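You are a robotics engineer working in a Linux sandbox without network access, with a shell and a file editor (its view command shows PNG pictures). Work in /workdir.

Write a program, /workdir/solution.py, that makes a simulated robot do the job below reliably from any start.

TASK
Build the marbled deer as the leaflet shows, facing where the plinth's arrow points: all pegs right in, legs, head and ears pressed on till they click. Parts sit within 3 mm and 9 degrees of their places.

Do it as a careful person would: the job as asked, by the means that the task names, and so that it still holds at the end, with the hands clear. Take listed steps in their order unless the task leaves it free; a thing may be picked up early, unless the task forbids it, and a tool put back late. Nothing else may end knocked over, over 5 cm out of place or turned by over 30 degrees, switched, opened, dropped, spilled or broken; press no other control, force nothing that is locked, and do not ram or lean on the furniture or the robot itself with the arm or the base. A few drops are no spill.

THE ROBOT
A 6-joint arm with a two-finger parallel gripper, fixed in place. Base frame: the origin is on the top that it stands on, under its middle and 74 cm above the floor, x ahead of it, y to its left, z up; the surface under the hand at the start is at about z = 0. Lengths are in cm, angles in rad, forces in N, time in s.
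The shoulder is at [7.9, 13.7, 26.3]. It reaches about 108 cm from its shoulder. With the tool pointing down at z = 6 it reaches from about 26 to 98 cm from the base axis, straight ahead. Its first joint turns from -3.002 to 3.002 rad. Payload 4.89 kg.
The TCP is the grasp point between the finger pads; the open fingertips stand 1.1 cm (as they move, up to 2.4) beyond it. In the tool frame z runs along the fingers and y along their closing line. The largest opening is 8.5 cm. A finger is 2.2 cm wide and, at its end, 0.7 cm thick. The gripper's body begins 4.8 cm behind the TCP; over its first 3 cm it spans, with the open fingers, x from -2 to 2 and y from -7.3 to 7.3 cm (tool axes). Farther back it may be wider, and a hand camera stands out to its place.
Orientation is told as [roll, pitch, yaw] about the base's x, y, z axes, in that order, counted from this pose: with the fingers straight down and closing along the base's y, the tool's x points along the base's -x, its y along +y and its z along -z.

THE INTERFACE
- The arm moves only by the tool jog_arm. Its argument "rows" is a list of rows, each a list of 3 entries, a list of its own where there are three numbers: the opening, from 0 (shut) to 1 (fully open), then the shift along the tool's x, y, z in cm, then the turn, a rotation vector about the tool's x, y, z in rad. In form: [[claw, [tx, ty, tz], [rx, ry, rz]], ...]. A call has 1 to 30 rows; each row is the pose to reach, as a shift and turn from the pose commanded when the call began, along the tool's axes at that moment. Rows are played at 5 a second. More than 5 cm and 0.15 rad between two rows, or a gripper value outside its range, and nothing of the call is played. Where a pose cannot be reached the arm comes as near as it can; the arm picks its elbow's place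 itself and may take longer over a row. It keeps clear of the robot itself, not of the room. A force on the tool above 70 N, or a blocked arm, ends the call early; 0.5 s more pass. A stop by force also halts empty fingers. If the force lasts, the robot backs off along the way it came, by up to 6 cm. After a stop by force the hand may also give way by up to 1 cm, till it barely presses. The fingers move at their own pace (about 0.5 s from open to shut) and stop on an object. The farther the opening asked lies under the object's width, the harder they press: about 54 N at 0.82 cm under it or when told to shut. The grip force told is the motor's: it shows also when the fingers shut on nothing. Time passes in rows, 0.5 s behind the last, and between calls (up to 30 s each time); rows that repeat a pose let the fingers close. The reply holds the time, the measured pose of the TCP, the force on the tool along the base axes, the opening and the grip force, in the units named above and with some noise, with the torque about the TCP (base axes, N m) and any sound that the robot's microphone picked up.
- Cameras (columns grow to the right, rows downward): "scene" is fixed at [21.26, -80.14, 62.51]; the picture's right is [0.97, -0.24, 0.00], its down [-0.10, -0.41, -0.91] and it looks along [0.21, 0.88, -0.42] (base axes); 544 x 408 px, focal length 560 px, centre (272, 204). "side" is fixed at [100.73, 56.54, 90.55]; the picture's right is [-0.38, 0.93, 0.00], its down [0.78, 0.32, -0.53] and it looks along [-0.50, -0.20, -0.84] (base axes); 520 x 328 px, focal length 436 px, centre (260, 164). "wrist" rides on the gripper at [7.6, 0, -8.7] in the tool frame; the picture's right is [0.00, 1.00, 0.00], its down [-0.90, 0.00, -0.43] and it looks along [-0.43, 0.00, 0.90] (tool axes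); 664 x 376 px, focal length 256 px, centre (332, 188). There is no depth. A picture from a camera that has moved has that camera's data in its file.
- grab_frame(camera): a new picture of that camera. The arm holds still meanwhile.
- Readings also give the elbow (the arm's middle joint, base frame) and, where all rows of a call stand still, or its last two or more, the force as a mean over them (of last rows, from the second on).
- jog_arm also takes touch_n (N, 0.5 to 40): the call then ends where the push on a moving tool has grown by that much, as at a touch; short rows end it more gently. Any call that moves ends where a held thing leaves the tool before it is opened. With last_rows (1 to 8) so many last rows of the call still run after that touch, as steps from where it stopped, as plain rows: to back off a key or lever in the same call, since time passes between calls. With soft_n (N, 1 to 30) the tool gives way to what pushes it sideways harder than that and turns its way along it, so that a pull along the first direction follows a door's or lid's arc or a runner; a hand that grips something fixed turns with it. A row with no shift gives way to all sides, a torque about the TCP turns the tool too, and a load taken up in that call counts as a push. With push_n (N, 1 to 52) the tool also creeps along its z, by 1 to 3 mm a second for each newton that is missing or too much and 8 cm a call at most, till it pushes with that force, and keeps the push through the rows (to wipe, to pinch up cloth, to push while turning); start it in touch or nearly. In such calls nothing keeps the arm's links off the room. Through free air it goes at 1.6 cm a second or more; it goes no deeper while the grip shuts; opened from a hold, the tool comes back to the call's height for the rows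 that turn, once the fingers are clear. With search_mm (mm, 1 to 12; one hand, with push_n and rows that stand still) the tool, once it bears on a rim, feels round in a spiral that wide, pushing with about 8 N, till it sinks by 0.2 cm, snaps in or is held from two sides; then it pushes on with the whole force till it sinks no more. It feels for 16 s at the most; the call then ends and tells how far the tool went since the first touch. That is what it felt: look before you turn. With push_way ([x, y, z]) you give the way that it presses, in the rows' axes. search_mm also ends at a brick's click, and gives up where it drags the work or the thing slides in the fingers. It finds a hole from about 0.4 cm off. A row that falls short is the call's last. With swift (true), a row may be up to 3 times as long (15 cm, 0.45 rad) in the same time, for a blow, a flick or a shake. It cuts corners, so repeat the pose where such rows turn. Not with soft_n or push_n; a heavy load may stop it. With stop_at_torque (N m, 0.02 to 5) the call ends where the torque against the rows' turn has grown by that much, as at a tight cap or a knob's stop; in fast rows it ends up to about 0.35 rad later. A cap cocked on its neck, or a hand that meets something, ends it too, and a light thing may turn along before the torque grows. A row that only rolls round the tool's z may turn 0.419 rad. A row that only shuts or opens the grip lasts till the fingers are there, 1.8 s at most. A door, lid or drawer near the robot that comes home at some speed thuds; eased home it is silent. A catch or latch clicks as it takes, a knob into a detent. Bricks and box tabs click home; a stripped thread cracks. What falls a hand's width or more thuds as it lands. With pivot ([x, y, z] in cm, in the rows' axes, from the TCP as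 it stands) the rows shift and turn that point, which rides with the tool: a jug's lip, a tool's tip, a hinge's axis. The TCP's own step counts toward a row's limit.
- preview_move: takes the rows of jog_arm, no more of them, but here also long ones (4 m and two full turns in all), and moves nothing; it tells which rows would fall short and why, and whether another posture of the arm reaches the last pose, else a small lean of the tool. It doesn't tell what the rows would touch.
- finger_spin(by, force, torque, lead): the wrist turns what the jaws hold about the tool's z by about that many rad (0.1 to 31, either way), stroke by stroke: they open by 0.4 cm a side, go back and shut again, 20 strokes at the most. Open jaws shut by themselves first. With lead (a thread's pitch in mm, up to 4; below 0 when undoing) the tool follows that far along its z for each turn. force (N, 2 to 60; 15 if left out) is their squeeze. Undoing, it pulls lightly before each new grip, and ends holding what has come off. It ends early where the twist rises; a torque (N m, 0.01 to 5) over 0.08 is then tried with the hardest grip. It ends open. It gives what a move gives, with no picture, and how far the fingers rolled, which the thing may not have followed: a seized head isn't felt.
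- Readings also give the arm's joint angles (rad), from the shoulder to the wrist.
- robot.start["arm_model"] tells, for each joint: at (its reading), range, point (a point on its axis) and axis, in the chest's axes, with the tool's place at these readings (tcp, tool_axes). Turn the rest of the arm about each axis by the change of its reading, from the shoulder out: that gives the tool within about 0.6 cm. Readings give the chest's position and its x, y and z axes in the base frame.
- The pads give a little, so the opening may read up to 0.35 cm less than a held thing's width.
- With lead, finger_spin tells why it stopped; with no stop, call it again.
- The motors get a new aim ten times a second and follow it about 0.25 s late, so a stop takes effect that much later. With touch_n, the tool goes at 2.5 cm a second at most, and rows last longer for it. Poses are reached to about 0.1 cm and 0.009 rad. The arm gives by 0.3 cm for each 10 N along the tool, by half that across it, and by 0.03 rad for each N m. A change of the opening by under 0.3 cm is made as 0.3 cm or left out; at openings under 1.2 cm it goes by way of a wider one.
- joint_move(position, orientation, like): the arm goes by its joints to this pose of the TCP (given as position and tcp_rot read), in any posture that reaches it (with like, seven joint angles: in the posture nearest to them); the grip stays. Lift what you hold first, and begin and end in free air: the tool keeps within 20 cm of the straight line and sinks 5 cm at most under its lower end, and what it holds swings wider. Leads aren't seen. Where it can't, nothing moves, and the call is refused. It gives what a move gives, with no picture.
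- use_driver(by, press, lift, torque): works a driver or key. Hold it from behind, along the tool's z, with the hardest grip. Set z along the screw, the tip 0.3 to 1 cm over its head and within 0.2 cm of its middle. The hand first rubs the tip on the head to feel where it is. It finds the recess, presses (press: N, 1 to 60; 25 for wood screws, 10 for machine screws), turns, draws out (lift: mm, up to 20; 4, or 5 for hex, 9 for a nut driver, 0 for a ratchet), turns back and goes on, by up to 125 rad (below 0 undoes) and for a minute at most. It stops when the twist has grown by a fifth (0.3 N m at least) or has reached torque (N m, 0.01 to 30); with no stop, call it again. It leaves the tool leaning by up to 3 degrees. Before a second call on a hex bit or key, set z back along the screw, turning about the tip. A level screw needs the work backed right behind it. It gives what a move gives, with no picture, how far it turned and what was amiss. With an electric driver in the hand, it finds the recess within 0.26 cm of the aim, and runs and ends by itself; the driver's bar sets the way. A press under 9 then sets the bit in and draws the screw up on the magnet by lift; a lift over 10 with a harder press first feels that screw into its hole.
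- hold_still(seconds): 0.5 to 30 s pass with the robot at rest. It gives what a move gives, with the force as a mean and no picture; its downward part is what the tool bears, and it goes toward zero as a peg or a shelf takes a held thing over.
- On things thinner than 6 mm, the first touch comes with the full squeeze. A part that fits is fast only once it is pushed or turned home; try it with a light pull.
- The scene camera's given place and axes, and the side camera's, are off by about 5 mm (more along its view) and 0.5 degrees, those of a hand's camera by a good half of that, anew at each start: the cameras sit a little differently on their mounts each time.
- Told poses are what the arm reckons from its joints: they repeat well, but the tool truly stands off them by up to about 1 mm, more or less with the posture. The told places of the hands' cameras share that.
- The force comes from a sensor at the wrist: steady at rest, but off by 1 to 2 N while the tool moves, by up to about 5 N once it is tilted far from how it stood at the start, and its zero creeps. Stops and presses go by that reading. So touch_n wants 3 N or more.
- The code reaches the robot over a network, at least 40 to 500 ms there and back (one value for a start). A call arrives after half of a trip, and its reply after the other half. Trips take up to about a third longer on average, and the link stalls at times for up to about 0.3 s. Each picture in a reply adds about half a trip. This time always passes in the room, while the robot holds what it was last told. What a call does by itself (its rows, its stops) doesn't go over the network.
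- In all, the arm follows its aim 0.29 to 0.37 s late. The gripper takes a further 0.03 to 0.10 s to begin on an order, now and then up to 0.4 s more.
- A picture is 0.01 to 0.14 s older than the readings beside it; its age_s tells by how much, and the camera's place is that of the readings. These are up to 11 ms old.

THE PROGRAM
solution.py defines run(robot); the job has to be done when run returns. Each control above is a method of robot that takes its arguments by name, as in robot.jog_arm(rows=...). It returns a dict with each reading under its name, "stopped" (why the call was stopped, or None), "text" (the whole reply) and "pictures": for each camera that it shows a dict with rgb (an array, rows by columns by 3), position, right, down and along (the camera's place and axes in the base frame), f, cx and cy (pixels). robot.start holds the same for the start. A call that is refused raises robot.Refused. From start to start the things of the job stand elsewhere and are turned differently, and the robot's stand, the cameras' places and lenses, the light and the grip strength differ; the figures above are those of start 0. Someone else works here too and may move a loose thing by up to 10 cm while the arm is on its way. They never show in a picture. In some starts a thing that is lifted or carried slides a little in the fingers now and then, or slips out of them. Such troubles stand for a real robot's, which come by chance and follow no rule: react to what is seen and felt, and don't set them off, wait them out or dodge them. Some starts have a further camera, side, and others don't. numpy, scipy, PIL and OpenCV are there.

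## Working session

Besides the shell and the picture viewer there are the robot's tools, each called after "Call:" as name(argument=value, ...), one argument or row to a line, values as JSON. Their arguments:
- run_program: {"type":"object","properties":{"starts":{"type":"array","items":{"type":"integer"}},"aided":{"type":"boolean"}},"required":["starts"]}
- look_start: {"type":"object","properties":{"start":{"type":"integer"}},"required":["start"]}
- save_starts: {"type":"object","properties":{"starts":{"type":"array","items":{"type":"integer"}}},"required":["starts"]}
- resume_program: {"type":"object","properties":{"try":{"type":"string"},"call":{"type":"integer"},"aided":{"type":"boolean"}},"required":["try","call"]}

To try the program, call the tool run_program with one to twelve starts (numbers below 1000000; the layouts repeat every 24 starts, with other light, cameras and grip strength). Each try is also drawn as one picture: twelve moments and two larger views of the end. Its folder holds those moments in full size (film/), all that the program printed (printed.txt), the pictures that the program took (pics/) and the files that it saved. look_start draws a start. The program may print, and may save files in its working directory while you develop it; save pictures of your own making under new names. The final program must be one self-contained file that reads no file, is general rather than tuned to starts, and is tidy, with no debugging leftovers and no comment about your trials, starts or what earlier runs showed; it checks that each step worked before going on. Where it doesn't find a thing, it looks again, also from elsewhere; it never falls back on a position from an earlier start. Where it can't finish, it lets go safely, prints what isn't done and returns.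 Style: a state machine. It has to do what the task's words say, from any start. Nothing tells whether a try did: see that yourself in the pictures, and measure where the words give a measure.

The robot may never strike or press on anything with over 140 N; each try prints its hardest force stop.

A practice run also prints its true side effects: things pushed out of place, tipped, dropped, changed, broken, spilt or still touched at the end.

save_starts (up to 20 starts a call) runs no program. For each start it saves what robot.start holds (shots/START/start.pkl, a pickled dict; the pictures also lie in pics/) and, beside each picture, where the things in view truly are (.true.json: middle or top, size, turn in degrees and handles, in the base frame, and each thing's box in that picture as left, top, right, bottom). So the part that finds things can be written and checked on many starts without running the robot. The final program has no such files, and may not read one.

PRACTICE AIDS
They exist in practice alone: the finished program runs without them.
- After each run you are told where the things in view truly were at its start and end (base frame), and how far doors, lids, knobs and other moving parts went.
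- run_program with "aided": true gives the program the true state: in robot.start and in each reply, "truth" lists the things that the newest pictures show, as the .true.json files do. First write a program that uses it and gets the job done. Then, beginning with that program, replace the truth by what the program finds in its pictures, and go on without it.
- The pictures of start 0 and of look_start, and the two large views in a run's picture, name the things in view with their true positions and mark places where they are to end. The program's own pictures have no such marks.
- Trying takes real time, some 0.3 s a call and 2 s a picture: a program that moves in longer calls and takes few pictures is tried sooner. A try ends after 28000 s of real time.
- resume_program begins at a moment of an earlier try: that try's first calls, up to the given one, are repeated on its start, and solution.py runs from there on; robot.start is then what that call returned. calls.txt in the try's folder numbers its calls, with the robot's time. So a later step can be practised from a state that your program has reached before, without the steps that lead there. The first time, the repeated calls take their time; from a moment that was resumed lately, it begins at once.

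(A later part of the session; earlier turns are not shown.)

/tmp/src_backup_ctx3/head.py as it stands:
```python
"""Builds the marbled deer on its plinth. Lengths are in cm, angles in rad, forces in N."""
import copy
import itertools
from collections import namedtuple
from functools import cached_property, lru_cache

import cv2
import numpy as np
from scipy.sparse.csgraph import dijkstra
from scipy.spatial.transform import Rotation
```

```bash
cd /workdir; cat dev/src/head.py dev/src/a_*.py dev/src/e_*.py dev/src/f_*.py
```

```text
"""Builds the marbled deer on its plinth. Lengths are in cm, angles in rad, forces in N."""
import contextlib
import copy
import itertools
from collections import Counter, namedtuple
from functools import cached_property, lru_cache

import cv2
import numpy as np
from scipy.sparse.csgraph import dijkstra
from scipy.spatial.transform import Rotation

# ---------------------------------------------------------------- frames

X, Y, Z = np.eye(3)


def unit(v):
    v = np.asarray(v, float)
    return v / np.linalg.norm(v, axis=-1, keepdims=True)


def turn(vector):
    return Rotation.from_rotvec(vector).as_matrix()


def frame(place=(0, 0, 0), axes=None):
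    """A rigid transform, from a place and a rotation matrix or rotation vector."""
    T = np.eye(4)
    T[:3, 3] = place
    if axes is not None:
        T[:3, :3] = axes if np.ndim(axes) == 2 else turn(axes)
    return T


def inverse(T):
    return frame(-T[:3, :3].T @ T[:3, 3], T[:3, :3].T)


def carry(T, points):
    return np.asarray(points, float) @ T[:3, :3].T + T[:3, 3]


def shifted(T, by):
    return frame(T[:3, 3] + by, T[:3, :3])


def twist(A, B):
    """Shift and rotation vector that lead from A to B, along A's axes."""
    D = inverse(A) @ B
    return np.r_[D[:3, 3], Rotation.from_matrix(D[:3, :3]).as_rotvec()]


def apart(A, B):
    """Distance and angle between two poses."""
    d = twist(A, B)
    return np.linalg.norm(d[:3]), np.linalg.norm(d[3:])


def heading(v):
    return np.arctan2(v[1], v[0])


# ---------------------------------------------------------------- convex solids

def directions(rings, around):
    up = np.linspace(-np.pi / 2, np.pi / 2, rings + 2)[1:-1, None]
    a = np.arange(around) * 2 * np.pi / around
    d = np.stack(np.broadcast_arrays(np.cos(up) * np.cos(a), np.cos(up) * np.sin(a), np.sin(up)), -1)
    return np.r_[d.reshape(-1, 3), [Z, -Z]]


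BOX_FACES = np.r_[np.eye(3), -np.eye(3)]
ROUND_FACES = directions(7, 16)


class Solid:
    """A convex piece of one colour: its points, the planes that bound it, and its sharp edges.

    A line is (start, end, normal, normal) and shows where both its faces look at the camera.
    """

    def __init__(self, points, colour, faces=ROUND_FACES, lines=()):
        self.points, self.colour, self.faces = np.asarray(points, float), colour, faces
        self.lines = np.asarray(lines, float).reshape(-1, 4, 3)
        self.offsets = (self.points @ faces.T).max(0)
        self.middle = (self.points.min(0) + self.points.max(0)) / 2
        self.radius = np.linalg.norm(self.points - self.middle, axis=1).max()

    def at(self, place=(0, 0, 0), axes=None):
        return self.moved(frame(place, axes))

    def moved(self, T):
        other = copy.copy(self)
        R = T[:3, :3]
        other.points, other.middle, other.faces = carry(T, self.points), carry(T, self.middle), self.faces @ R.T
        other.offsets = self.offsets + other.faces @ T[:3, 3]
        other.lines = self.lines @ R.T
        other.lines[:, :2] += T[:3, 3]
        return other

    def gap(self, points):
        """How far the points lie outside at least."""
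        return (points @ self.faces.T - self.offsets).max(-1)

    def entry(self, eye, rays, grow=0.0):
        """Where the lines eye + t * ray enter the solid (inf where they miss it)."""
        t = np.full(len(rays), np.inf)
        to = self.middle - eye
        along = rays @ to
        near = to @ to - np.maximum(along, 0) ** 2 / (rays ** 2).sum(1) < (self.radius + 2 * grow) ** 2
        if near.any():
            rate = rays[near] @ self.faces.T
            rate[np.abs(rate) < 1e-9] = 1e-9
            meet = (self.offsets + grow - self.faces @ eye) / rate
            first = np.where(rate < 0, meet, -np.inf).max(1)
            last = np.where(rate > 0, meet, np.inf).min(1)
            t[near] = np.where((first < last) & (last > 0), first, np.inf)
        return t


def ring(a, b, z, n=40):
    angle = np.arange(n) * 2 * np.pi / n
    return np.c_[a * np.cos(angle), b * np.sin(angle), np.full(n, float(z))]


def rim(points, normal):
    """The lines round a flat face of a rounded solid; the points run anticlockwise seen from +z."""
    ahead = np.roll(points, -1, 0)
    out = unit(np.cross(ahead - points, Z))
    return np.stack([points, ahead, out, np.broadcast_to(normal, out.shape)], 1)


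def lathe(levels, colour, n=40, rims=()):
    """A solid through level ellipses (a, b, z); rims names the ends (0, -1) that have a sharp edge."""
    rings = [ring(a, b, z, n) for a, b, z in levels]
    lines = [rim(rings[i], Z if i else -Z) for i in rims]
    return Solid(np.concatenate(rings), colour, lines=np.concatenate(lines) if lines else ())


def blob(a, b, c, colour, power=2.0, low=-1.0, high=1.0, n=40, rims=()):
    """An ellipsoid with a fuller profile along z, cut off at the shares low and high of c."""
    ends = np.arcsin(np.sign([low, high]) * np.minimum(np.abs([low, high]), 1) ** (power / 2))
    angle = np.linspace(*ends, n // 2 + 1)
    level = np.sign(angle) * np.abs(np.sin(angle)) ** (2 / power)
    width = np.abs(np.cos(angle)) ** (2 / power)
    return lathe(np.c_[a * width, b * width, c * level], colour, n, rims)


def rod(start, end, radius, colour):
    ball = directions(9, 16) * radius
    z = unit(np.subtract(end, start))
    x = unit(np.cross(Y if abs(z[1]) < 0.9 else X, z))
    length = np.linalg.norm(np.subtract(end, start))
    points = np.r_[ball[ball[:, 2] < 1e-6], ball[ball[:, 2] > -1e-6] + length * Z]
    return Solid(points, colour).at(start, np.c_[x, np.cross(z, x), z])


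def square(half, z=0.0, other=None):
    other = half if other is None else other
    return np.array([[half, -other, z], [half, other, z], [-half, other, z], [-half, -other, z]], float)


def box(low, high, colour):
    corners = np.array(np.meshgrid(*zip(low, high))).reshape(3, -1).T
    return Solid(corners, colour, BOX_FACES)


def peg(half, length, colour, chamfer=0.1, root=0.5):
    """A square peg along +z with a chamfered tip; it begins a little below z = 0."""
    foot, neck, tip = square(half, -root), square(half, length - chamfer), square(half - chamfer, length)
    side = [X, Y, -X, -Y]
    lines = [[foot[i], neck[i], side[i], side[i - 1]] for i in range(4)]
    return Solid(np.r_[foot, neck, tip], colour, BOX_FACES, lines)


class Mark:
    """A closed outline on a surface: a socket's mouth or a coloured patch."""

    def __init__(self, points, normal, colour):
        self.points, self.normal, self.colour = np.asarray(points, float), unit(normal), colour

    def moved(self, T):
        return Mark(carry(T, self.points), T[:3, :3] @ self.normal, self.colour)


class Shape:
    """Solids and marks that move as one."""

    def __init__(self, solids=(), marks=()):
        self.solids, self.marks = list(solids), list(marks)

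    def __add__(self, other):
        return Shape(self.solids + other.solids, self.marks + other.marks)

    def moved(self, T):
        return Shape([s.moved(T) for s in self.solids], [m.moved(T) for m in self.marks])

    @cached_property
    def points(self):
        return np.concatenate([s.points for s in self.solids])

    @cached_property
    def middle(self):
        return (self.points.min(0) + self.points.max(0)) / 2

    @cached_property
    def radius(self):
        return np.linalg.norm(self.points - self.middle, axis=1).max()


def first_hit(solids, eye, rays, grow=0.0):
    t = np.full(len(rays), np.inf)
    for solid in solids:
        t = np.minimum(t, solid.entry(eye, rays, grow))
    return t
# ---------------------------------------------------------------- the arm's shape and reach

BASE = np.array([6.0, 0.0, 26.3])
UPPER_ARM, FOREARM, SIDE_STEP, WRIST_LINK, HAND_LENGTH = 42.5, 39.2, 13.4, 10.0, 24.2
JOINT_LOW = np.array([-2.5, -1.55, 0.2, -1.05, 0.33, -3.0])
JOINT_HIGH = np.array([2.12, 1.9, 2.78, 4.65, 2.8, 3.0])
HAND_DOWN = np.diag([-1.0, 1.0, -1.0])
FLANGE = np.array([[-1.0, 0, 0], [0, 0, 1], [0, 1, 0]])
FULL_WIDTH = 8.5
STAND = [box((-21, -20, 0), (16.5, 14.5, 10.2), "black"), box((-19.5, -19.5, 0), (-9.9, -11, 150), "black")]


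def about(axis, angles):
    return turn(np.asarray(angles)[..., None] * axis)


def joints(T):
    """Joint angles (elbow up) for one or many hand poses; NaN where it is out of reach."""
    R = T[..., :3, :3]
    wrist = T[..., :3, 3] - HAND_LENGTH * R[..., 2] - BASE
    with np.errstate(invalid="ignore"):
        out = np.sqrt(wrist[..., 0] ** 2 + wrist[..., 1] ** 2 - SIDE_STEP ** 2)
        q1 = np.arctan2(wrist[..., 1], wrist[..., 0]) - np.arctan2(SIDE_STEP, np.nan_to_num(out))
        R = about(Z, -q1) @ R
        q5 = np.arccos(np.clip(R[..., 1, 2], -1, 1))
        pitch = np.arctan2(-R[..., 0, 2], -R[..., 2, 2])
        x, z = out - WRIST_LINK * np.cos(pitch), wrist[..., 2] + WRIST_LINK * np.sin(pitch)
        q3 = np.arccos((x * x + z * z - UPPER_ARM ** 2 - FOREARM ** 2) / (2 * UPPER_ARM * FOREARM))
    q2 = np.arctan2(x, z) - np.arctan2(FOREARM * np.sin(q3), UPPER_ARM + FOREARM * np.cos(q3))
    roll = about(X, q5) @ about(Y, -pitch) @ R @ FLANGE.T
    return np.stack([q1, q2, q3, q2 + q3 - pitch, q5, np.arctan2(roll[..., 0, 2], roll[..., 0, 0])], -1)


def links(q):
    """For rows of joint angles: hand poses, and shoulder, elbow (two sides) and the three wrist points."""
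    swing, pitch = about(Z, q[:, 0]), about(Y, q[:, 1] + q[:, 2] - q[:, 3])
    elbow = about(Y, q[:, 1]) @ (UPPER_ARM * Z)
    wrist = elbow + about(Y, q[:, 1] + q[:, 2]) @ (FOREARM * Z)
    side = SIDE_STEP * Y
    points = np.stack([side + 0 * elbow, elbow + side, elbow, wrist, wrist + side, wrist + side + pitch @ (WRIST_LINK * X)], 1)
    points = BASE + points @ swing.transpose(0, 2, 1)
    T = np.tile(np.eye(4), (len(q), 1, 1))
    T[:, :3, :3] = swing @ pitch @ about(X, -q[:, 4]) @ about(Y, q[:, 5]) @ FLANGE
    T[:, :3, 3] = points[:, 5] + HAND_LENGTH * T[:, :3, 2]
    return T, points


def tip_reach(width):
    """How far the fingertips stand beyond the TCP: they swing forward as they close."""
    return np.sqrt(5.75 ** 2 - (width / 2 - 0.57) ** 2) - 3.3


@lru_cache(None)
def finger_balls(width):
    """Balls (x, y, z, radius) that fill the two pads, and those that fill the rest of the hand."""
    tip, half = tip_reach(width), width / 2
    pad = [(x, half + 0.35, tip - z, 0.35) for x in (-0.75, 0, 0.75) for z in (0.35, 0.9, 1.6, 2.4, 3.3)]
    pad += [(x, half + y, tip - 0.04, 0.05) for x in (-1.06, 1.06) for y in (0.05, 0.65)]
    rest = [(0, half + 0.7, tip - 1.3, 0.5), (0, half + 0.95, tip - 2.3, 0.75), (0, half + 1.4, tip - 3.5, 1.1), (0, half + 2.3, tip - 5.1, 1.2)]
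    for share in (0, 0.4, 0.8):
        y, z = (1 - share) * np.array([half + 0.75, tip - 4.45]) + share * np.array([1.3, -7.75])
        rest += [(x, y, z, 0.75) for x in (-1.25, 0, 1.25)]
    rest += [(0, half / 2 + 3.6, tip / 2 - 7.4, 1.7), (0, 2.0, -6.9, 2.0), (0, 2.4, -9.2, 2.7)]
    pad, rest = (np.r_[balls, np.array(balls) * [1, -1, 1, 1]] for balls in (pad, rest))
    body = [(0, 0, -6.9, 2.1), (8.1, 0, -9.7, 2.4), (5.5, 0, -11.2, 1.3), (-4.5, 0, -9.6, 2.8)]
    return pad, np.r_[rest, body, [(0, 0, z, 4.4) for z in (-12.5, -15.5, -18.5, -21.5)]]


def hand_balls(width):
    return np.concatenate(finger_balls(round(width, 1)))


def pad_shape(width):
    tip, solids = tip_reach(width), []
    for side in (-1, 1):
        inner, outer = side * (width / 2 + 0.034), side * (width / 2 + 0.7)
        corners = ((1.09, tip - 3.73), (1.09, tip - 0.56), (0.97, tip - 0.17), (0.69, tip))
        lines = [[(1.09, inner, tip - 0.56), (1.09, inner, tip - 3.73), X, -side * Y], [(1.09, outer, tip - 0.56), (1.09, outer, tip - 3.73), X, X],
                 [(1.09, inner, tip - 3.73), (1.09, outer, tip - 3.73), X, X]]
        points = [(u * x, y, z) for u in (-1, 1) for y in (inner, outer) for x, z in corners]
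        solids.append(Solid(points, "black", BOX_FACES, lines).at((-0.04, 0, 0)))
    return Shape(solids)


def finger_screens(width):
    """What the hand hides from its own camera."""
    tip = tip_reach(width)
    back = [(0.8, 0.7, 0.3), (0.8, 1.1, 0.7), (1.4, 2.1, 3.0), (1.4, 0.1, 3.7), (2.0, 3.3, 5.0), (2.0, 0.0, 4.2), (2.0, 3.3, 7.0), (2.0, 0.0, 7.0)]
    backs = [Solid([(u * x, side * (width / 2 + y), tip - z) for u in (-1, 1) for x, y, z in back], "black") for side in (-1, 1)]
    return pad_shape(width).solids + backs + [box((-2.1, -7.3, -8), (2.1, 7.3, -4.7), "black")]


def arm_screens(T):
    """The arm with its hand at T, as it shows in pictures; the hand itself comes last."""
    p = links(np.nan_to_num(joints(T))[None])[1][0]
    rods = [(BASE * [1, 1, 0.3], BASE, 9), (BASE, p[0], 8), (p[0], p[1], 7.5), (p[1], p[2], 7.5), (p[2], p[3], 6), (p[3], p[4], 6), (p[4], p[5], 6)]
    return STAND + [rod(a, b, radius, "black") for a, b, radius in rods] + [rod(p[5], carry(T, -3 * Z), 8, "black")]


def segment_gap(points, start, end):
    start, step = start[:, None], (end - start)[:, None]
    share = np.clip(((points - start) * step).sum(-1) / (step * step).sum(-1), 0, 1)
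    return np.linalg.norm(points - start - share[..., None] * step, axis=-1)


def ball_gaps(centres, radii, solids, level=0.0, enough=4.0):
    """The least gap between each row of balls and the solids or that level."""
    least = np.minimum((centres[..., 2] - radii).min(1) - level, enough)
    low, high = centres.min((0, 1)) - radii.max() - enough, centres.max((0, 1)) + radii.max() + enough
    for solid in solids:
        if (solid.middle + solid.radius < low).any() or (solid.middle - solid.radius > high).any():
            continue
        row, ball = np.nonzero(((centres - solid.middle) ** 2).sum(-1) < (solid.radius + radii + enough) ** 2)
        np.minimum.at(least, row, solid.gap(centres[row, ball]) - radii[ball])
    return least


def placed_balls(poses, balls):
    return balls[:, :3] @ poses[:, :3, :3].transpose(0, 2, 1) + poses[:, None, :3, 3]


def tip_height(poses, width):
    """How high the lowest corner of the fingertips stands."""
    up = poses[..., 2, :]
    return up[..., 3] + up[..., 2] * tip_reach(width) - 1.1 * np.abs(up[..., 0]) - (width / 2 + 0.7) * np.abs(up[..., 1])


def posture_margin(q):
    """How far, in cm, rows of joint angles keep the arm off itself; very low beyond the joints' ranges."""
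    valid = ((q >= JOINT_LOW) & (q <= JOINT_HIGH)).all(1)
    T, p = links(np.nan_to_num(q))
    hand = np.array([(0, 0, 0, 5.0), (0, 0, -7, 6.5), (8.1, 0, -9.7, 2.5), (0, 0, -13, 4.4), (0, 0, -19, 4.4)])
    centres = np.concatenate([placed_balls(T, hand), p[:, 4:]], 1)
    radii = np.r_[hand[:, 3], 5.5, 5.5]
    foot = np.broadcast_to(BASE, p[:, 0].shape)
    gaps = [segment_gap(centres, p[:, 0], p[:, 1]) - radii - 8.0, segment_gap(centres, foot * [1, 1, 0.3], foot) - radii - 9.0,
            segment_gap(centres[:, :5], p[:, 2], p[:, 3]) - radii[:5] - 5.5]
    return np.where(valid, np.concatenate(gaps, 1).min(1), -99.0)


def clearance(poses, balls, solids, level=0.0):
    """For hand poses: the least gap to the solids and to that level, with the arm's gaps counted 1.5 cm short."""
    poses = np.asarray(poses).reshape(-1, 4, 4)
    q = joints(poses)
    gap = np.minimum(posture_margin(q), 4.0)
    some = np.flatnonzero(gap > -50)
    if len(some):
        p = links(q[some])[1]
        chain = np.concatenate([np.linspace(p[:, a], p[:, b], n, axis=1) for a, b, n in ((0, 1, 6), (2, 3, 8), (3, 4, 3), (4, 5, 3))], 1)
        chain = np.concatenate([chain, 1.4 * p[:, 5:] - 0.4 * p[:, 4:5], 1.3 * p[:, 3:4] - 0.3 * p[:, 4:5]], 1)
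        radii = np.r_[[8.0] * 6, [6.0] * 8, [5.6] * 6, 4.6, 5.0] + 1.5
        gap[some] = np.min([gap[some], ball_gaps(chain[:, 2:], radii[2:], solids + STAND),
                            ball_gaps(placed_balls(poses[some], balls), balls[:, 3], solids + STAND, level)], 0)
    return gap


def straight(A, B, length=2.0, angle=0.1):
    """Poses on the straight way from A to B, without A."""
    d = twist(A, B)
    n = int(np.ceil(max(np.linalg.norm(d[:3]) / length, np.linalg.norm(d[3:]) / angle, 1e-6)))
    return [A @ frame(d[:3] * k / n, d[3:] * k / n) for k in range(1, n + 1)]


def by_joints(A, B):
    """Poses on the way from A to B on which the joints turn evenly and the height changes evenly."""
    qa, qb = joints(A), joints(B)
    n = int(max(apart(A, B)[0] / 2.5, np.abs(qb - qa).max() / 0.08)) + 1
    poses = links(np.linspace(qa, qb, n + 1)[1:])[0]
    poses[:, :3, 3] = np.linspace(polar(A[:3, 3]), polar(B[:3, 3]), n + 1)[1:]
    radius, bearing = poses[:, 0, 3].copy(), poses[:, 1, 3].copy()
    poses[:, 0, 3], poses[:, 1, 3] = BASE[0] + radius * np.cos(bearing), radius * np.sin(bearing)
    return list(poses)


def polar(p):
    return np.array([np.hypot(p[0] - BASE[0], p[1]), np.arctan2(p[1], p[0] - BASE[0]), p[2]])


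def upright(T, height):
    """The hand pointing straight down over T, at that height, with its roll kept."""
    z = T[:3, 2]
    axis = np.cross(z, -Z)
    R = turn(axis / max(np.linalg.norm(axis), 1e-9) * np.arccos(np.clip(-z[2], -1, 1))) @ T[:3, :3]
    return frame((T[0, 3], T[1, 3], height), R)


def detours(T, count, chance):
    """Poses near T that a way may lead through: some above it, and some at random."""
    radius, bearing, height = polar(T[:3, 3])
    inward = np.array([np.cos(bearing), np.sin(bearing), 0]) * (np.clip(radius, 45, 70) - radius)
    poses = [T @ frame(-Z * back) for back in (3, 7)] + [shifted(T, Z * up) for up in (2, 5, 9, 14, 20, 28)]
    poses += [shifted(upright(T, height + up), inward * share) for up in (5, 12, 22, 34) for share in (0.4, 1)]
    for _ in range(count):
        shift = chance.uniform([-1, -1, -0.2], [1, 1, 1.6]) * chance.choice([6, 12, 22])
        start = T if chance.random() < 0.5 else upright(T, height)
        poses.append(frame(T[:3, 3] + shift, turn(chance.normal(0, 1, 3) * [0.15, 0.15, 0.7]) @ start[:3, :3]))
    return poses


def route(A, B, balls, solids, floor=0.0):
    """Poses that lead from A to B clear of everything and, away from the ends, above floor; or None."""
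    end_gaps, ends = clearance([A, B], balls, solids), np.array([A[:3, 3], B[:3, 3]])

    def free(poses):
        places = np.array(poses)[:, None, :3, 3]
        needed = np.minimum((end_gaps - 0.2 + 0.25 * np.linalg.norm(places - ends, axis=2)).min(1), 2.0)
        lowest = np.minimum((ends[:, 2] - 4 + np.linalg.norm((places - ends)[..., :2], axis=2)).min(1), floor)
        return (places[:, 0, 2] >= lowest) & (clearance(poses, balls, solids) >= needed)

    def leg(P, Q):
        distance, angle = apart(P, Q)
        poses = straight(P, Q) if angle < 0.6 and distance < 15 else by_joints(P, Q)
        smooth = (np.abs(np.diff(joints(np.array([P] + poses)), axis=0)) < 0.5).all()
        return poses if smooth and free(poses).all() else None

    if end_gaps.min() < -50:
        return None
    chance = np.random.default_rng(0)
    for count in (0, 25):
        nodes = detours(A, count, chance) + detours(B, count, chance)
        nodes = np.array([A, B] + list(itertools.compress(nodes, free(nodes))))
        q, places = joints(nodes), nodes[:, :3, 3]
        lengths = 2 + np.linalg.norm(places[:, None] - places, axis=2) + 8 * np.linalg.norm(q[:, None] - q, axis=2)
        legs = {}
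        while len(legs) < 350:
            before = dijkstra(lengths, indices=1, return_predecessors=True)[1]
            if before[0] < 0:
                break
            poses, here = [], 0
            while here != 1:
                key = here, before[here]
                if key not in legs:
                    legs[key] = leg(nodes[here], nodes[before[here]])
                if legs[key] is None:
                    lengths[key] = lengths[key[::-1]] = 0
                    break
                poses, here = poses + legs[key], before[here]
            else:
                return poses
    return None
# ---------------------------------------------------------------- driving the robot

class Trouble(Exception):
    """A step did not go as planned."""


class NoWay(Trouble):
    """The hand can't get to a pose; it has not moved."""


def tool_pose(reading):
    return frame(reading["position"], Rotation.from_euler("xyz", reading["tcp_rot"]).as_matrix() @ HAND_DOWN)


def camera_pose(picture):
    u, _, v = np.linalg.svd(np.c_[picture["right"], picture["down"], picture["along"]])
    return frame(picture["position"], u @ v)


class Hand:
    """The robot's controls, in terms of hand poses in the base frame."""

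    def __init__(self, robot):
        self.robot, self.reading = robot, robot.start
        self.pose = self.aim = tool_pose(robot.start)
        self.camera = Camera(inverse(self.pose) @ camera_pose(robot.start["pictures"]["wrist"]))
        self.fixed_cameras = [name for name in robot.start["pictures"] if name != "wrist"]
        self.opening = FULL_WIDTH
        self.clicks = 0

    @property
    def width(self):
        return float(np.clip(self.reading["width"], 0, FULL_WIDTH))

    @property
    def holds(self):
        return self.width > self.opening + 0.3

    def note(self, reading):
        self.reading, self.pose = reading, tool_pose(reading)
        heard = reading["text"].partition("heard:")[2]
        self.clicks += "snap" in heard or "click" in heard

    def play(self, poses, rest=0, **options):
        """Goes through the poses and rests at the last; returns why it stopped early, or None."""
        poses = list(poses) + [poses[-1]] * rest
        while poses:
            rows, last = [], np.zeros(6)
            while poses and len(rows) < 30 and np.linalg.norm(last[3:]) < 1.5:
                goal = twist(self.aim, poses[0])
                n = int(np.ceil(max(np.linalg.norm(goal[:3] - last[:3]) / 4.8, np.linalg.norm(goal[3:] - last[3:]) / 0.145, 1e-6)))
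                last = last + (goal - last) / n
                rows.append([self.opening / FULL_WIDTH, last[:3].tolist(), last[3:].tolist()])
                poses = poses[n == 1:]
            self.note(self.robot.jog_arm(rows=rows, **options))
            stopped = self.reading["stopped"] or ("out of reach" if "out of reach" in self.reading["text"] else None)
            if stopped and "on the row's line" in stopped:
                way = self.aim[:3, :3] @ unit(last[:3])
                self.aim = shifted(self.aim, way * ((self.pose - self.aim)[:3, 3] @ way))
            elif stopped or "push_n" in options:
                self.aim = self.pose
            else:
                self.aim = self.aim @ frame(last[:3], last[3:])
            if stopped and "left the tool" in stopped:
                raise Trouble("the part slipped out of the fingers")
            if stopped:
                return stopped
        return None

    def reaches(self, poses):
        """Whether the robot says that it can go through the poses, as far as they lie within less than a full turn."""
        rows = [np.zeros(6)]
        for pose in poses:
            row = twist(self.aim, pose)
            other = row[3:] * (1 - 2 * np.pi / max(np.linalg.norm(row[3:]), 1e-9))
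            row[3:] = min(row[3:].copy(), other, key=lambda vector: np.linalg.norm(vector - rows[-1][3:]))
            if np.linalg.norm(row[3:]) > 5:
                break
            rows.append(row)
        some = [rows[i] for i in np.linspace(len(rows) - 1, 0, min(len(rows), 30)).astype(int)[::-1]]
        try:
            return "fall short" not in self.robot.preview_move(rows=[[1, row[:3].tolist(), row[3:].tolist()] for row in some])["text"]
        except self.robot.Refused:
            return True

    def go(self, poses):
        """A move through free air."""
        stopped = self.play(poses)
        if stopped:
            raise Trouble(f"a move was cut short: {stopped}")
        if apart(self.aim, self.pose)[0] > 0.3:
            self.aim = self.pose

    def move(self, T, pace=2.0):
        self.go(straight(self.aim, T, pace))

    def settle(self, T, pace=1.0):
        """Goes to T and takes out what the arm falls short of it."""
        self.move(T, pace)
        distance, angle = apart(self.pose, T)
        if distance > 0.08 or angle > 0.012:
            self.go([T @ inverse(self.pose) @ self.aim])

    def feel(self, shift, force, pace):
        """Moves straight by the shift until it meets that force; returns whether it did."""
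        return self.play(straight(self.aim, shifted(self.aim, shift), pace), touch_n=force) is not None

    def touch_down(self, width):
        """Lowers the open fingers to the table, and lifts them by as much as they swing forward in closing to that width."""
        self.feel(-Z * (tip_height(self.pose, self.width) + 0.2), 3, 0.06)
        log("touched down", tip_height(self.pose, self.width))
        swing = tip_height(self.pose, self.width) - tip_height(self.pose, width)
        self.move(shifted(self.aim, Z * (self.pose[2, 3] - self.aim[2, 3] + swing + 0.03)))

    def push(self, way, force, rows, **options):
        """Presses along a way with that force."""
        self.play([self.aim], rest=rows, push_n=force, push_way=(way @ self.aim[:3, :3]).tolist(), **options)

    def rest(self):
        """The force on the tool as it stands still."""
        self.play([self.aim], rest=2)
        return np.array(self.reading.get("mean force", self.reading["force"]))

    def set_opening(self, width, gently=False):
        width = float(np.clip(width, 0, FULL_WIDTH))
        if gently:
            steps = np.linspace(self.opening, width, int(abs(width - self.opening) / 0.35) + 2)[1:]
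            self.note(self.robot.jog_arm(rows=[[w / FULL_WIDTH, [0, 0, 0], [0, 0, 0]] for w in steps[-28:]]))
        self.opening = width
        self.play([self.aim], rest=1)

    def look(self):
        picture = self.robot.grab_frame(camera="wrist")["pictures"]["wrist"]
        self.pose = camera_pose(picture) @ inverse(self.camera.told)
        view = View(picture, self.pose, self.camera, [solid.moved(self.pose) for solid in finger_screens(self.width)])
        view.bare = view.moved(inverse(self.pose))
        return view

    def look_from(self, name):
        picture = self.robot.grab_frame(camera=name)["pictures"][name]
        return View(picture, camera_pose(picture), Camera(np.eye(4)), arm_screens(self.pose))
```

```bash
cd /workdir; cat dev/src/j_*.py dev/src/k_*.py
```

```text
# ---------------------------------------------------------------- what is known of the table

SEATS = {"plinth": np.eye(4)}
for _step in STEPS:
    SEATS[_step.name] = SEATS[_step.onto] @ _step.seat
KINDS = {"plinth": "plinth", **{step.name: step.kind for step in STEPS}}


class Thing:
    """A loose thing, where it was last seen, and how well it was made out there."""

    def __init__(self, kind, pose, score=1.0):
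        self.kind, self.pose, self.score = kind, pose, score
        self.snags, self.stopovers, self.at_ease = 0, 0, False

    @property
    def shape(self):
        return SHAPES[self.kind]

    @property
    def place(self):
        return carry(self.pose, self.shape.middle)

    @property
    def lying(self):
        """Its pose, put right on the table if it is about there."""
        level = underside(self.kind, self.pose)
        return shifted(self.pose, -Z * level * (level < 0.25))

    @property
    def solids(self):
        return self.shape.moved(self.pose).solids


def family(kind):
    return kind.split()[-1]


class Table:
    """The loose things, the fixtures, and the deer as far as it is built."""

    def __init__(self):
        self.things, self.walls, self.known_top = [], [], []
        self.plinth = self.leaflet = None
        self.built = {"plinth": np.eye(4)}

    def due(self):
        return [step for step in STEPS if step.name not in self.built]

    def wanted(self):
        """The kinds of the things that should be lying loose, each as often as it is there."""
        return ["block"] + [step.kind for step in self.due()]

    def like(self, kind):
        return [thing for thing in self.things if family(thing.kind) == family(kind)]

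    def share(self, kind):
        return sum(family(other) == family(kind) for other in self.wanted())

    def missing(self, score):
        """The kinds of which too few have been made out that well."""
        return sorted({kind for kind in self.wanted() if sum(thing.score >= score for thing in self.like(kind)) < self.share(kind)})

    def add(self, thing):
        """Notes a thing; where that makes one too many of its kind, the least certain goes."""
        self.things.append(thing)
        self.known_top.append(thing.place)
        if len(self.like(thing.kind)) > self.share(thing.kind):
            self.things.remove(min(self.like(thing.kind), key=lambda other: other.score))

    def is_uneven(self, place):
        return min(solid.gap(place * [1, 1, 0]) for solid in self.solids() if is_support(solid)) < 4

    def explaining(self, colour):
        """The known solids that account for a patch of that colour in a picture."""
        return [solid for solid in self.solids() if not is_support(solid) or solid.colour == colour]

    def ground(self, step):
        """Places all over the table round the plinth, within the arm's reach."""
        steps = np.arange(-56, 57, step)
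        places = self.plinth[:3, 3] * [1, 1, 0] + np.stack(np.meshgrid(steps, steps, [0]), -1).reshape(-1, 3)
        x, y, _ = carry(inverse(self.leaflet.pose), places).T
        return places[(np.min([solid.gap(places + Z) for solid in self.walls + STAND], 0) > 1) & ((np.abs(x) > 21) | (y < -9.5))
                      & (np.linalg.norm(places - self.plinth[:3, 3], axis=1) < 56) & (np.linalg.norm(places[:, :2] - BASE[:2], axis=1) < 102)]

    def deer(self, names=None):
        """The built parts, or those of them that are named, in the plinth's axes."""
        names = self.built if names is None else names
        return sum((SHAPES[KINDS[name]].moved(self.built[name]) for name in names), Shape())

    def seat(self, step):
        return self.plinth @ self.built[step.onto] @ step.seat

    def deer_solids(self, without=None):
        return self.deer([name for name in self.built if name != without]).moved(self.plinth).solids

    def surroundings(self, without=None):
        return self.walls + [solid for thing in self.things + [self.leaflet] if thing not in (without, None) for solid in thing.solids]

    def solids(self, without=None):
        return self.surroundings(without) + ([] if self.plinth is None else self.deer_solids())

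    def growth(self, step=None):
        """The solids that the deer gains before that step, or in all."""
        steps = itertools.takewhile(lambda other: other is not step, self.due())
        return [solid for other in steps for solid in SHAPES[other.kind].moved(self.plinth @ SEATS[other.name]).solids]

    def foreseen(self, step, without):
        """What will stand round a part when that step has come."""
        kinds = {"block", "leaflet"} | {other.kind for other in itertools.dropwhile(lambda other: other is not step, STEPS)}
        things = [thing for thing in self.things + [self.leaflet] if thing.kind in kinds and thing is not without]
        return self.walls + self.deer_solids() + self.growth(step) + [solid for thing in things for solid in thing.solids]

    def free_spots(self, without=None, count=2):
        """Roomy places within easy reach, on the part of the table where things have been seen to lie."""
        hull = cv2.convexHull(np.array(self.known_top, np.float32)[:, :2].copy())
        (left, near), (right, far) = hull.min((0, 1)), hull.max((0, 1))
        spots = np.array([(x, y, 0) for x in np.arange(left, right, 2) for y in np.arange(near, far, 2)
                          if cv2.pointPolygonTest(hull, (float(x), float(y)), True) > -3])
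        solids = self.solids(without) + self.growth() + STAND
        room, tall = (np.min([solid.gap(spots + height * Z) for solid in solids], 0) for height in (2, 15))
        merit = np.minimum(room, 10) + 0.3 * np.minimum(tall, 22) - 0.4 * np.maximum(np.abs(np.linalg.norm(spots[:, :2] - BASE[:2], axis=1) - 60) - 12, 0)
        chosen = []
        for i in np.argsort(-merit):
            if len(chosen) < count and room[i] > 4.5 and all(np.linalg.norm(spots[i] - other) > 10 for other in chosen):
                chosen.append(spots[i])
        return chosen


def viewpoints(place, distances, slants, mount):
    """Hand poses whose camera looks at a place, with the distance and the slant of each."""
    poses, notes = [], []
    for distance, slant, yaw in itertools.product(distances, slants, np.radians(np.arange(0, 360, 15))):
        R = turn(Z * yaw) @ HAND_DOWN @ turn(-Y * slant)
        poses.append(frame(place - R @ (mount[:3, 3] + distance * mount[:3, 2]), R))
        notes.append((distance, slant))
    return np.array(poses), *np.transpose(notes)


def hidden_share(eye, place, radius, screens):
    """How much of a ball round a place the screens hide from an eye."""
    points = place + radius * np.array([0 * X, X, -X, Y, -Y, Z])
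    return np.mean(first_hit(screens, eye, points - eye) < 1)
# ---------------------------------------------------------------- looking round

ON_TABLE = np.array([1.0, 1.0, 0.1, 0.004, 0.004, 0.2])
LOOKOUT_HEIGHT = 45.0
UNKNOWN_GROUND = box((-150, -150, 0), (150, 150, 9.5), "none")
SURE, DOUBTFUL = 0.75, 0.5


class Scout:
    """Moves the hand about, and finds out with its camera how things lie."""

    def __init__(self, robot):
        self.hand, self.table = Hand(robot), Table()
        self.held, self.wary, self.pads = None, True, []

    def balls(self):
        """Balls that fill the open hand, or the hand and what it holds."""
        if self.held is None:
            return hand_balls(FULL_WIDTH)
        return np.r_[hand_balls(self.hand.width), [np.r_[solid.middle, 0.9 * solid.radius] for solid in self.held.solids]]

    def obstacles(self):
        """What the hand has to keep clear of: while it is wary, a part may be anywhere on the table."""
        return self.table.solids() + [UNKNOWN_GROUND] * self.wary

    def travel(self, T, opening=FULL_WIDTH, then=()):
        """Goes to T if there is a free way and the poses after it are in reach, and returns whether it did; empty fingers go to that opening."""
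        hand, empty = self.hand, self.held is None
        poses = route(hand.aim, T, hand_balls(opening) if empty else self.balls(), self.obstacles(), 12.5 * empty)
        if poses is None or not hand.reaches(poses + list(then)):
            log("no way", poses is not None)
            return False
        hand.opening = opening if empty else hand.opening
        hand.go(poses)
        return True

    def rise(self, height):
        """Lifts the hand to at least that height and points it down."""
        here = self.hand.aim
        if here[2, 3] > height - 0.5 and lean(here) < 0.8:
            return
        inward = unit((BASE - here[:3, 3]) * [1, 1, 0]) * np.sign(polar(here[:3, 3])[0] - 55)
        poses = [shifted(upright(here, max(height, here[2, 3]) + up), inward * by) for by in (0, 6, 12, 22) for up in (0, 8, 16)]
        if not any(self.travel(pose) for pose in itertools.compress(poses, clearance(poses, self.balls(), self.obstacles()) > 1.5)):
            self.hand.move(here @ frame(-Z * 2))
            raise NoWay("there is no way up")

    def look(self):
        view = self.hand.look()
        return view.behind(arm_screens(view.holder)[:-1] if self.held is None else [solid.moved(view.holder) for solid in self.held.solids])

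    def look_at(self, place, distance, earlier=(), slant=0.0, screens=(), towards=None):
        """A picture of a place, from another side than the earlier views or along towards."""
        mount = self.hand.camera.mount
        poses, distances, slants = viewpoints(place, distance + np.array([0, 3, 7, 13, 22]), (-0.4, 0, 0.25, 0.5, 0.75), mount)
        gaps = clearance(poses, self.balls(), self.obstacles())
        sights = (poses @ mount)[:, :3, 2]
        cost = 0.25 * np.abs(np.nan_to_num(joints(poses)) - joints(self.hand.aim)).max(1) + 0.15 * (distances - distance) + 1.5 * np.abs(slants - slant)
        for view in earlier:
            cost += 3 * ramp(sights @ unit(place - view.pose[:3, 3]), 0.8, 1.0)
        if towards is not None:
            cost += 6 * (1 - sights @ towards)
        some = sorted(np.flatnonzero(gaps > 1.2), key=lambda i: cost[i])[:60]
        for i in sorted(some, key=lambda i: cost[i] + 4 * hidden_share((poses[i] @ mount)[:3, 3], place, 1.5, screens))[:8]:
            if self.travel(poses[i]):
                return self.look()
        raise NoWay("there is no way to a place to look from")

    # ------------------------------------------------------------ the fixtures

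    def look_round(self, place):
        """Three pictures to all sides from high above a place."""
        hand, views = self.hand, []
        above = upright(frame(place, hand.aim[:3, :3]), LOOKOUT_HEIGHT)
        if np.isnan(joints(above)).any():
            raise Trouble("the plinth seems out of reach")
        hand.go(by_joints(hand.aim, above))
        q = joints(hand.aim)
        for roll in np.array([2.1, 0, -2.1]) * np.sign(q[5] + 1e-6):
            hand.go(by_joints(hand.aim, links(np.r_[q[:5], roll][None])[0][0]))
            views.append(self.look())
        return views + [hand.look_from(name) for name in hand.fixed_cameras]

    def find_fixtures(self):
        """Finds the plinth, the leaflet and the wall; returns the pictures taken."""
        hand, table = self.hand, self.table
        hand.move(shifted(hand.aim, Z * max(LOOKOUT_HEIGHT - hand.aim[2, 3], 0)))
        self.find_pads()
        views = self.look_round(hand.aim[:3, 3])
        place, vote = find_dark_disc(views)
        log("disc", place, vote)
        if vote < 0.4:
            raise Trouble("the plinth is not in sight")
        views = [view for view in views if view.camera is hand.camera] + self.look_round(place)
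        matches = recognise(["plinth"], place, views, [], tries=6)
        leaflet, vote = find_leaflet(views, place)
        log("plinth", matches[0].score, matches[0].pose[:3, 3], "leaflet", leaflet.score, vote)
        if not matches or vote < 0.3:
            raise Trouble("the plinth and the leaflet can't be made out")
        table.plinth, table.leaflet = matches[0].pose, Thing("leaflet", leaflet.pose)
        table.walls = [box((-25, 12, 0), (80, 40, 150), "none").moved(leaflet.pose)]
        for side in (-1, 1):
            views.append(self.look_at(carry(leaflet.pose, (10 * side, 5, 22)), 35, slant=0.6, towards=leaflet.pose[:3, :3] @ unit([0, 1, -0.6])))
        leaflet, vote = find_leaflet(views, place)
        wall, wall_vote = find_wall(views, leaflet.pose)
        log("leaflet", leaflet.score, vote, "wall", wall_vote, twist(leaflet.pose, wall)[[1, 5]])
        table.leaflet.pose = leaflet.pose
        if wall_vote > 0.1:
            table.walls = [box((-150, -0.5, 0), (150, 40, 150), "none").moved(wall)]
        return [view for view in views if view.camera is hand.camera]

    def find_pads(self):
        """Finds roughly where the camera truly sits, from how the pads show in it."""
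        hand, camera, self.pads, found = self.hand, self.hand.camera, [], []
        for width in (2.5, FULL_WIDTH):
            hand.set_opening(width)
            view = hand.look().bare
            view.screens = []
            self.pads.append([pad_shape(hand.width), np.eye(4), [view], [0.01] * 3 + [1e-3] * 3])
        for offset in itertools.product((0, -0.25, 0.25, -0.5, 0.5), (0, -0.3, 0.3), (0, -0.45, 0.45)):
            camera.mount = camera.told @ frame(offset)
            calibrate(camera, [[shape, np.eye(4), views, spread] for shape, _, views, spread in self.pads], (6, 4, 3, 2, 1.5, 1))
            found.append((np.mean([fit(shape, T, views, spread, (1,)).score for shape, T, views, spread in self.pads]), camera.mount))
        camera.mount = max(found, key=lambda entry: entry[0])[1]
        log("pads", max(entry[0] for entry in found), twist(camera.told, camera.mount))

    def calibrate(self, distance, earlier):
        """Finds where the camera truly sits, from the pads and from the plinth seen from all sides."""
        hand, table, views = self.hand, self.table, []
        for slant in (0, 0, 0, 0.4):
            views.append(self.look_at(carry(table.plinth, 1.6 * Z), distance, views, slant, table.surroundings()))
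        screened = [view.behind(table.surroundings()) for view in views + earlier]
        start = recognise(["plinth"], table.plinth[:3, 3], views, table.surroundings(), tries=6, most_views=4)[0].pose
        start = fit(table.deer(), start, screened, ON_TABLE, WIDE).pose
        plinth = [table.deer(), shifted(start, -Z * start[2, 3]), screened, [1, 1, 0.004, 0.003, 0.003, 0.2]]
        calibrate(hand.camera, self.pads + [plinth], NEAR + FINE)
        result = fit(table.deer(), plinth[1], screened, ON_TABLE, FINE)
        log("camera", twist(hand.camera.told, hand.camera.mount), "plinth", result.score, result.pose[:3, 3])
        snap("calib", [(v, table.deer(), result.pose) for v in screened[:4]])
        if result.score < DOUBTFUL:
            raise Trouble("the plinth can't be made out")
        table.plinth = result.pose
        return views

    # ------------------------------------------------------------ the loose things

    def make_out(self, kinds, place, views, screens, **options):
        """The best matches at a place; next to the block or the plinth a part may be raised and turned anyhow."""
        matches = recognise(kinds, place, views, screens, **options)
        for rests, enough in ((raised, 0.9), (tumbled, 0.8)):
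            best = max([match.score for match in matches], default=0)
            if kinds != ["block"] and best < enough and (self.table.is_uneven(place) or rests is tumbled and 0.35 < best < 0.65):
                matches += recognise(kinds, place, views, screens, rests, **options)
        return sorted(matches, key=merit, reverse=True)

    def identify(self, colour, place, views):
        """Notes the thing of that colour at a place, if there is one; adds pictures until two near ones show it."""
        table = self.table
        kinds = sorted({kind for kind in table.wanted() if MAIN_COLOUR[kind] == colour})
        screens, radius = table.solids(), min(SHAPES[kind].radius for kind in kinds)
        for _ in range(2):
            near = [view for view in views if np.linalg.norm(view.pose[:3, 3] - place) < 28 + 2 * radius]
            near = [patch.view for patch in best_patches(place, radius, near, screens, 2)] if near else []
            if len(near) < 2 or unit(place - near[0].pose[:3, 3]) @ unit(place - near[1].pose[:3, 3]) > 0.93:
                views.append(self.look_at(place, 20 + radius, near[:1], screens=screens))
        matches = self.make_out(kinds, place, views, screens)
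        log("spot", colour, place.round(), [(m.kind, round(float(m.score), 2), round(float(m.pose[2, 2]), 1)) for m in matches[:2]])
        if matches and matches[0].score > DOUBTFUL - 0.1:
            table.add(Thing(*matches[0]))

    def sort_out(self, views, tried, least_vote):
        """Goes through the spots of colour that nothing known explains, while things of that colour are missing or in doubt."""
        table, ground = self.table, self.table.ground(0.6)
        for colour in SIGNS:
            while any(MAIN_COLOUR[kind] == colour for kind in table.missing(SURE)):
                needed = least_vote if any(MAIN_COLOUR[kind] == colour for kind in table.missing(DOUBTFUL)) else 0.65
                places = [place for place, vote in find_spots(views, colour, ground, table.explaining(colour)) if vote > needed
                          and all(other != colour or np.linalg.norm((place - where)[:2]) > 2 for other, where in tried)]
                if not places:
                    break
                tried.append((colour, places[0]))
                with contextlib.suppress(NoWay):
                    self.identify(colour, places[0], views)

    def search(self, views, focus, least_vote):
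        """Finds the missing things: in these views, and then in new ones, farther and farther from the focus."""
        table, tried = self.table, []
        places = table.ground(4) + Z
        places = places[np.argsort(np.linalg.norm(places - focus, axis=1))]
        while True:
            self.sort_out(views, tried, least_vote)
            screens = table.solids()
            seen = sum(view.shows(places, screens) * (np.linalg.norm(places - view.pose[:3, 3], axis=1) < 60) for view in views)
            places = places[np.zeros(len(places)) + seen < 2]
            if not len(places) or not table.missing(0):
                return
            log("search", places[0].round(), table.missing(0))
            with contextlib.suppress(NoWay):
                for _ in range(2):
                    views.append(self.look_at(places[0], 32, views[-1:], slant=-0.4, screens=screens))
            places = places[np.linalg.norm(places - places[0], axis=1) > 14]

    def look_again(self, focus, least_vote):
        """Looks round a place anew, forgets the things that have gone from where they were, and finds the missing ones."""
        table, views, gone = self.table, [], []
        self.rise(13)
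        self.wary = True
        for _ in range(3):
            views.append(self.look_at(focus * [1, 1, 0], 33, views, slant=-0.2, screens=table.deer_solids()))
        for thing in list(table.things):
            screens = table.solids(thing)
            patches = best_patches(thing.place, thing.shape.radius + 2, views, screens, 2)
            if len(patches) == 2 and np.linalg.norm((thing.place - focus)[:2]) < 25:
                result = refine(thing.kind, thing.pose, [patch.view for patch in patches], screens, FINE)
                if judge(thing.kind, result, patches).score < 0.45:
                    log("gone", thing.kind)
                    table.things.remove(thing)
                    gone.append(Thing(thing.kind, thing.pose, 0.0))
        self.search(views, focus, least_vote)
        for thing in gone:
            table.add(thing)
        self.wary = False

    def inspect(self, part):
        """Looks closely at a loose part until it is clear what it is and how it lies; returns the pictures."""
        table, place = self.table, part.place
        screens, distance = table.solids(part), 12.5 + 0.9 * part.shape.radius
        kinds = sorted({kind for kind in table.wanted() if MAIN_COLOUR[kind] == MAIN_COLOUR[part.kind]} | {part.kind})
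        views = [self.look_at(place, distance, screens=screens)]
        if part.score > DOUBTFUL and refine(part.kind, part.pose, views, screens, WIDE).score < 0.3:
            table.things.remove(part)
            raise Trouble(f"the {part.kind} is no longer where it was")
        hints, front = [part], heading(part.pose[:3, 1] if abs(part.pose[2, 1]) < 0.7 else part.pose[:3, 0])
        for side in (None, front, front + np.pi, front + np.pi / 2):
            towards = None if side is None else turn(Z * side) @ unit([1, 0, -0.7])
            views.append(self.look_at(place, distance, views, 0.3 if side is None else 0.6, screens, towards))
            matches = self.make_out(kinds, place, views, screens, most_views=len(views), hints=hints)
            best = matches[0] if matches else Match(part.kind, part.pose, 0.0)
            rivals = [match for match in matches if differ(match, best)][:1]
            log("inspect", best.kind, best.score, best.pose[2].round(2), [(m.kind, round(float(m.score), 2), round(float(m.pose[2, 2]), 1)) for m in rivals])
            if best.score < 0.3 or best.score > SURE and all((merit(best) - merit(rival)) * len(views) > 0.16 for rival in rivals):
                break
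            hints = [best] + rivals
        snap("inspect", [(v, SHAPES[best.kind], best.pose, screens) for v in views])
        table.things.remove(part)
        if best.score < DOUBTFUL:
            raise Trouble(f"the {part.kind} can't be made out where it was")
        part.kind, part.pose, part.score = best.kind, best.pose, 1 + best.score
        table.add(part)
        for thing in table.things:
            if thing is not part and min(solid.gap(part.place) for solid in thing.solids) < 8:
                result = refine(thing.kind, thing.pose, views, table.solids(thing), WIDE)
                log("   next to", thing.kind, result.score, result.seen, twist(thing.pose, result.pose).round(2))
                thing.pose = result.pose if result.score > 0.65 and result.seen > 100 else thing.pose
        return views
```

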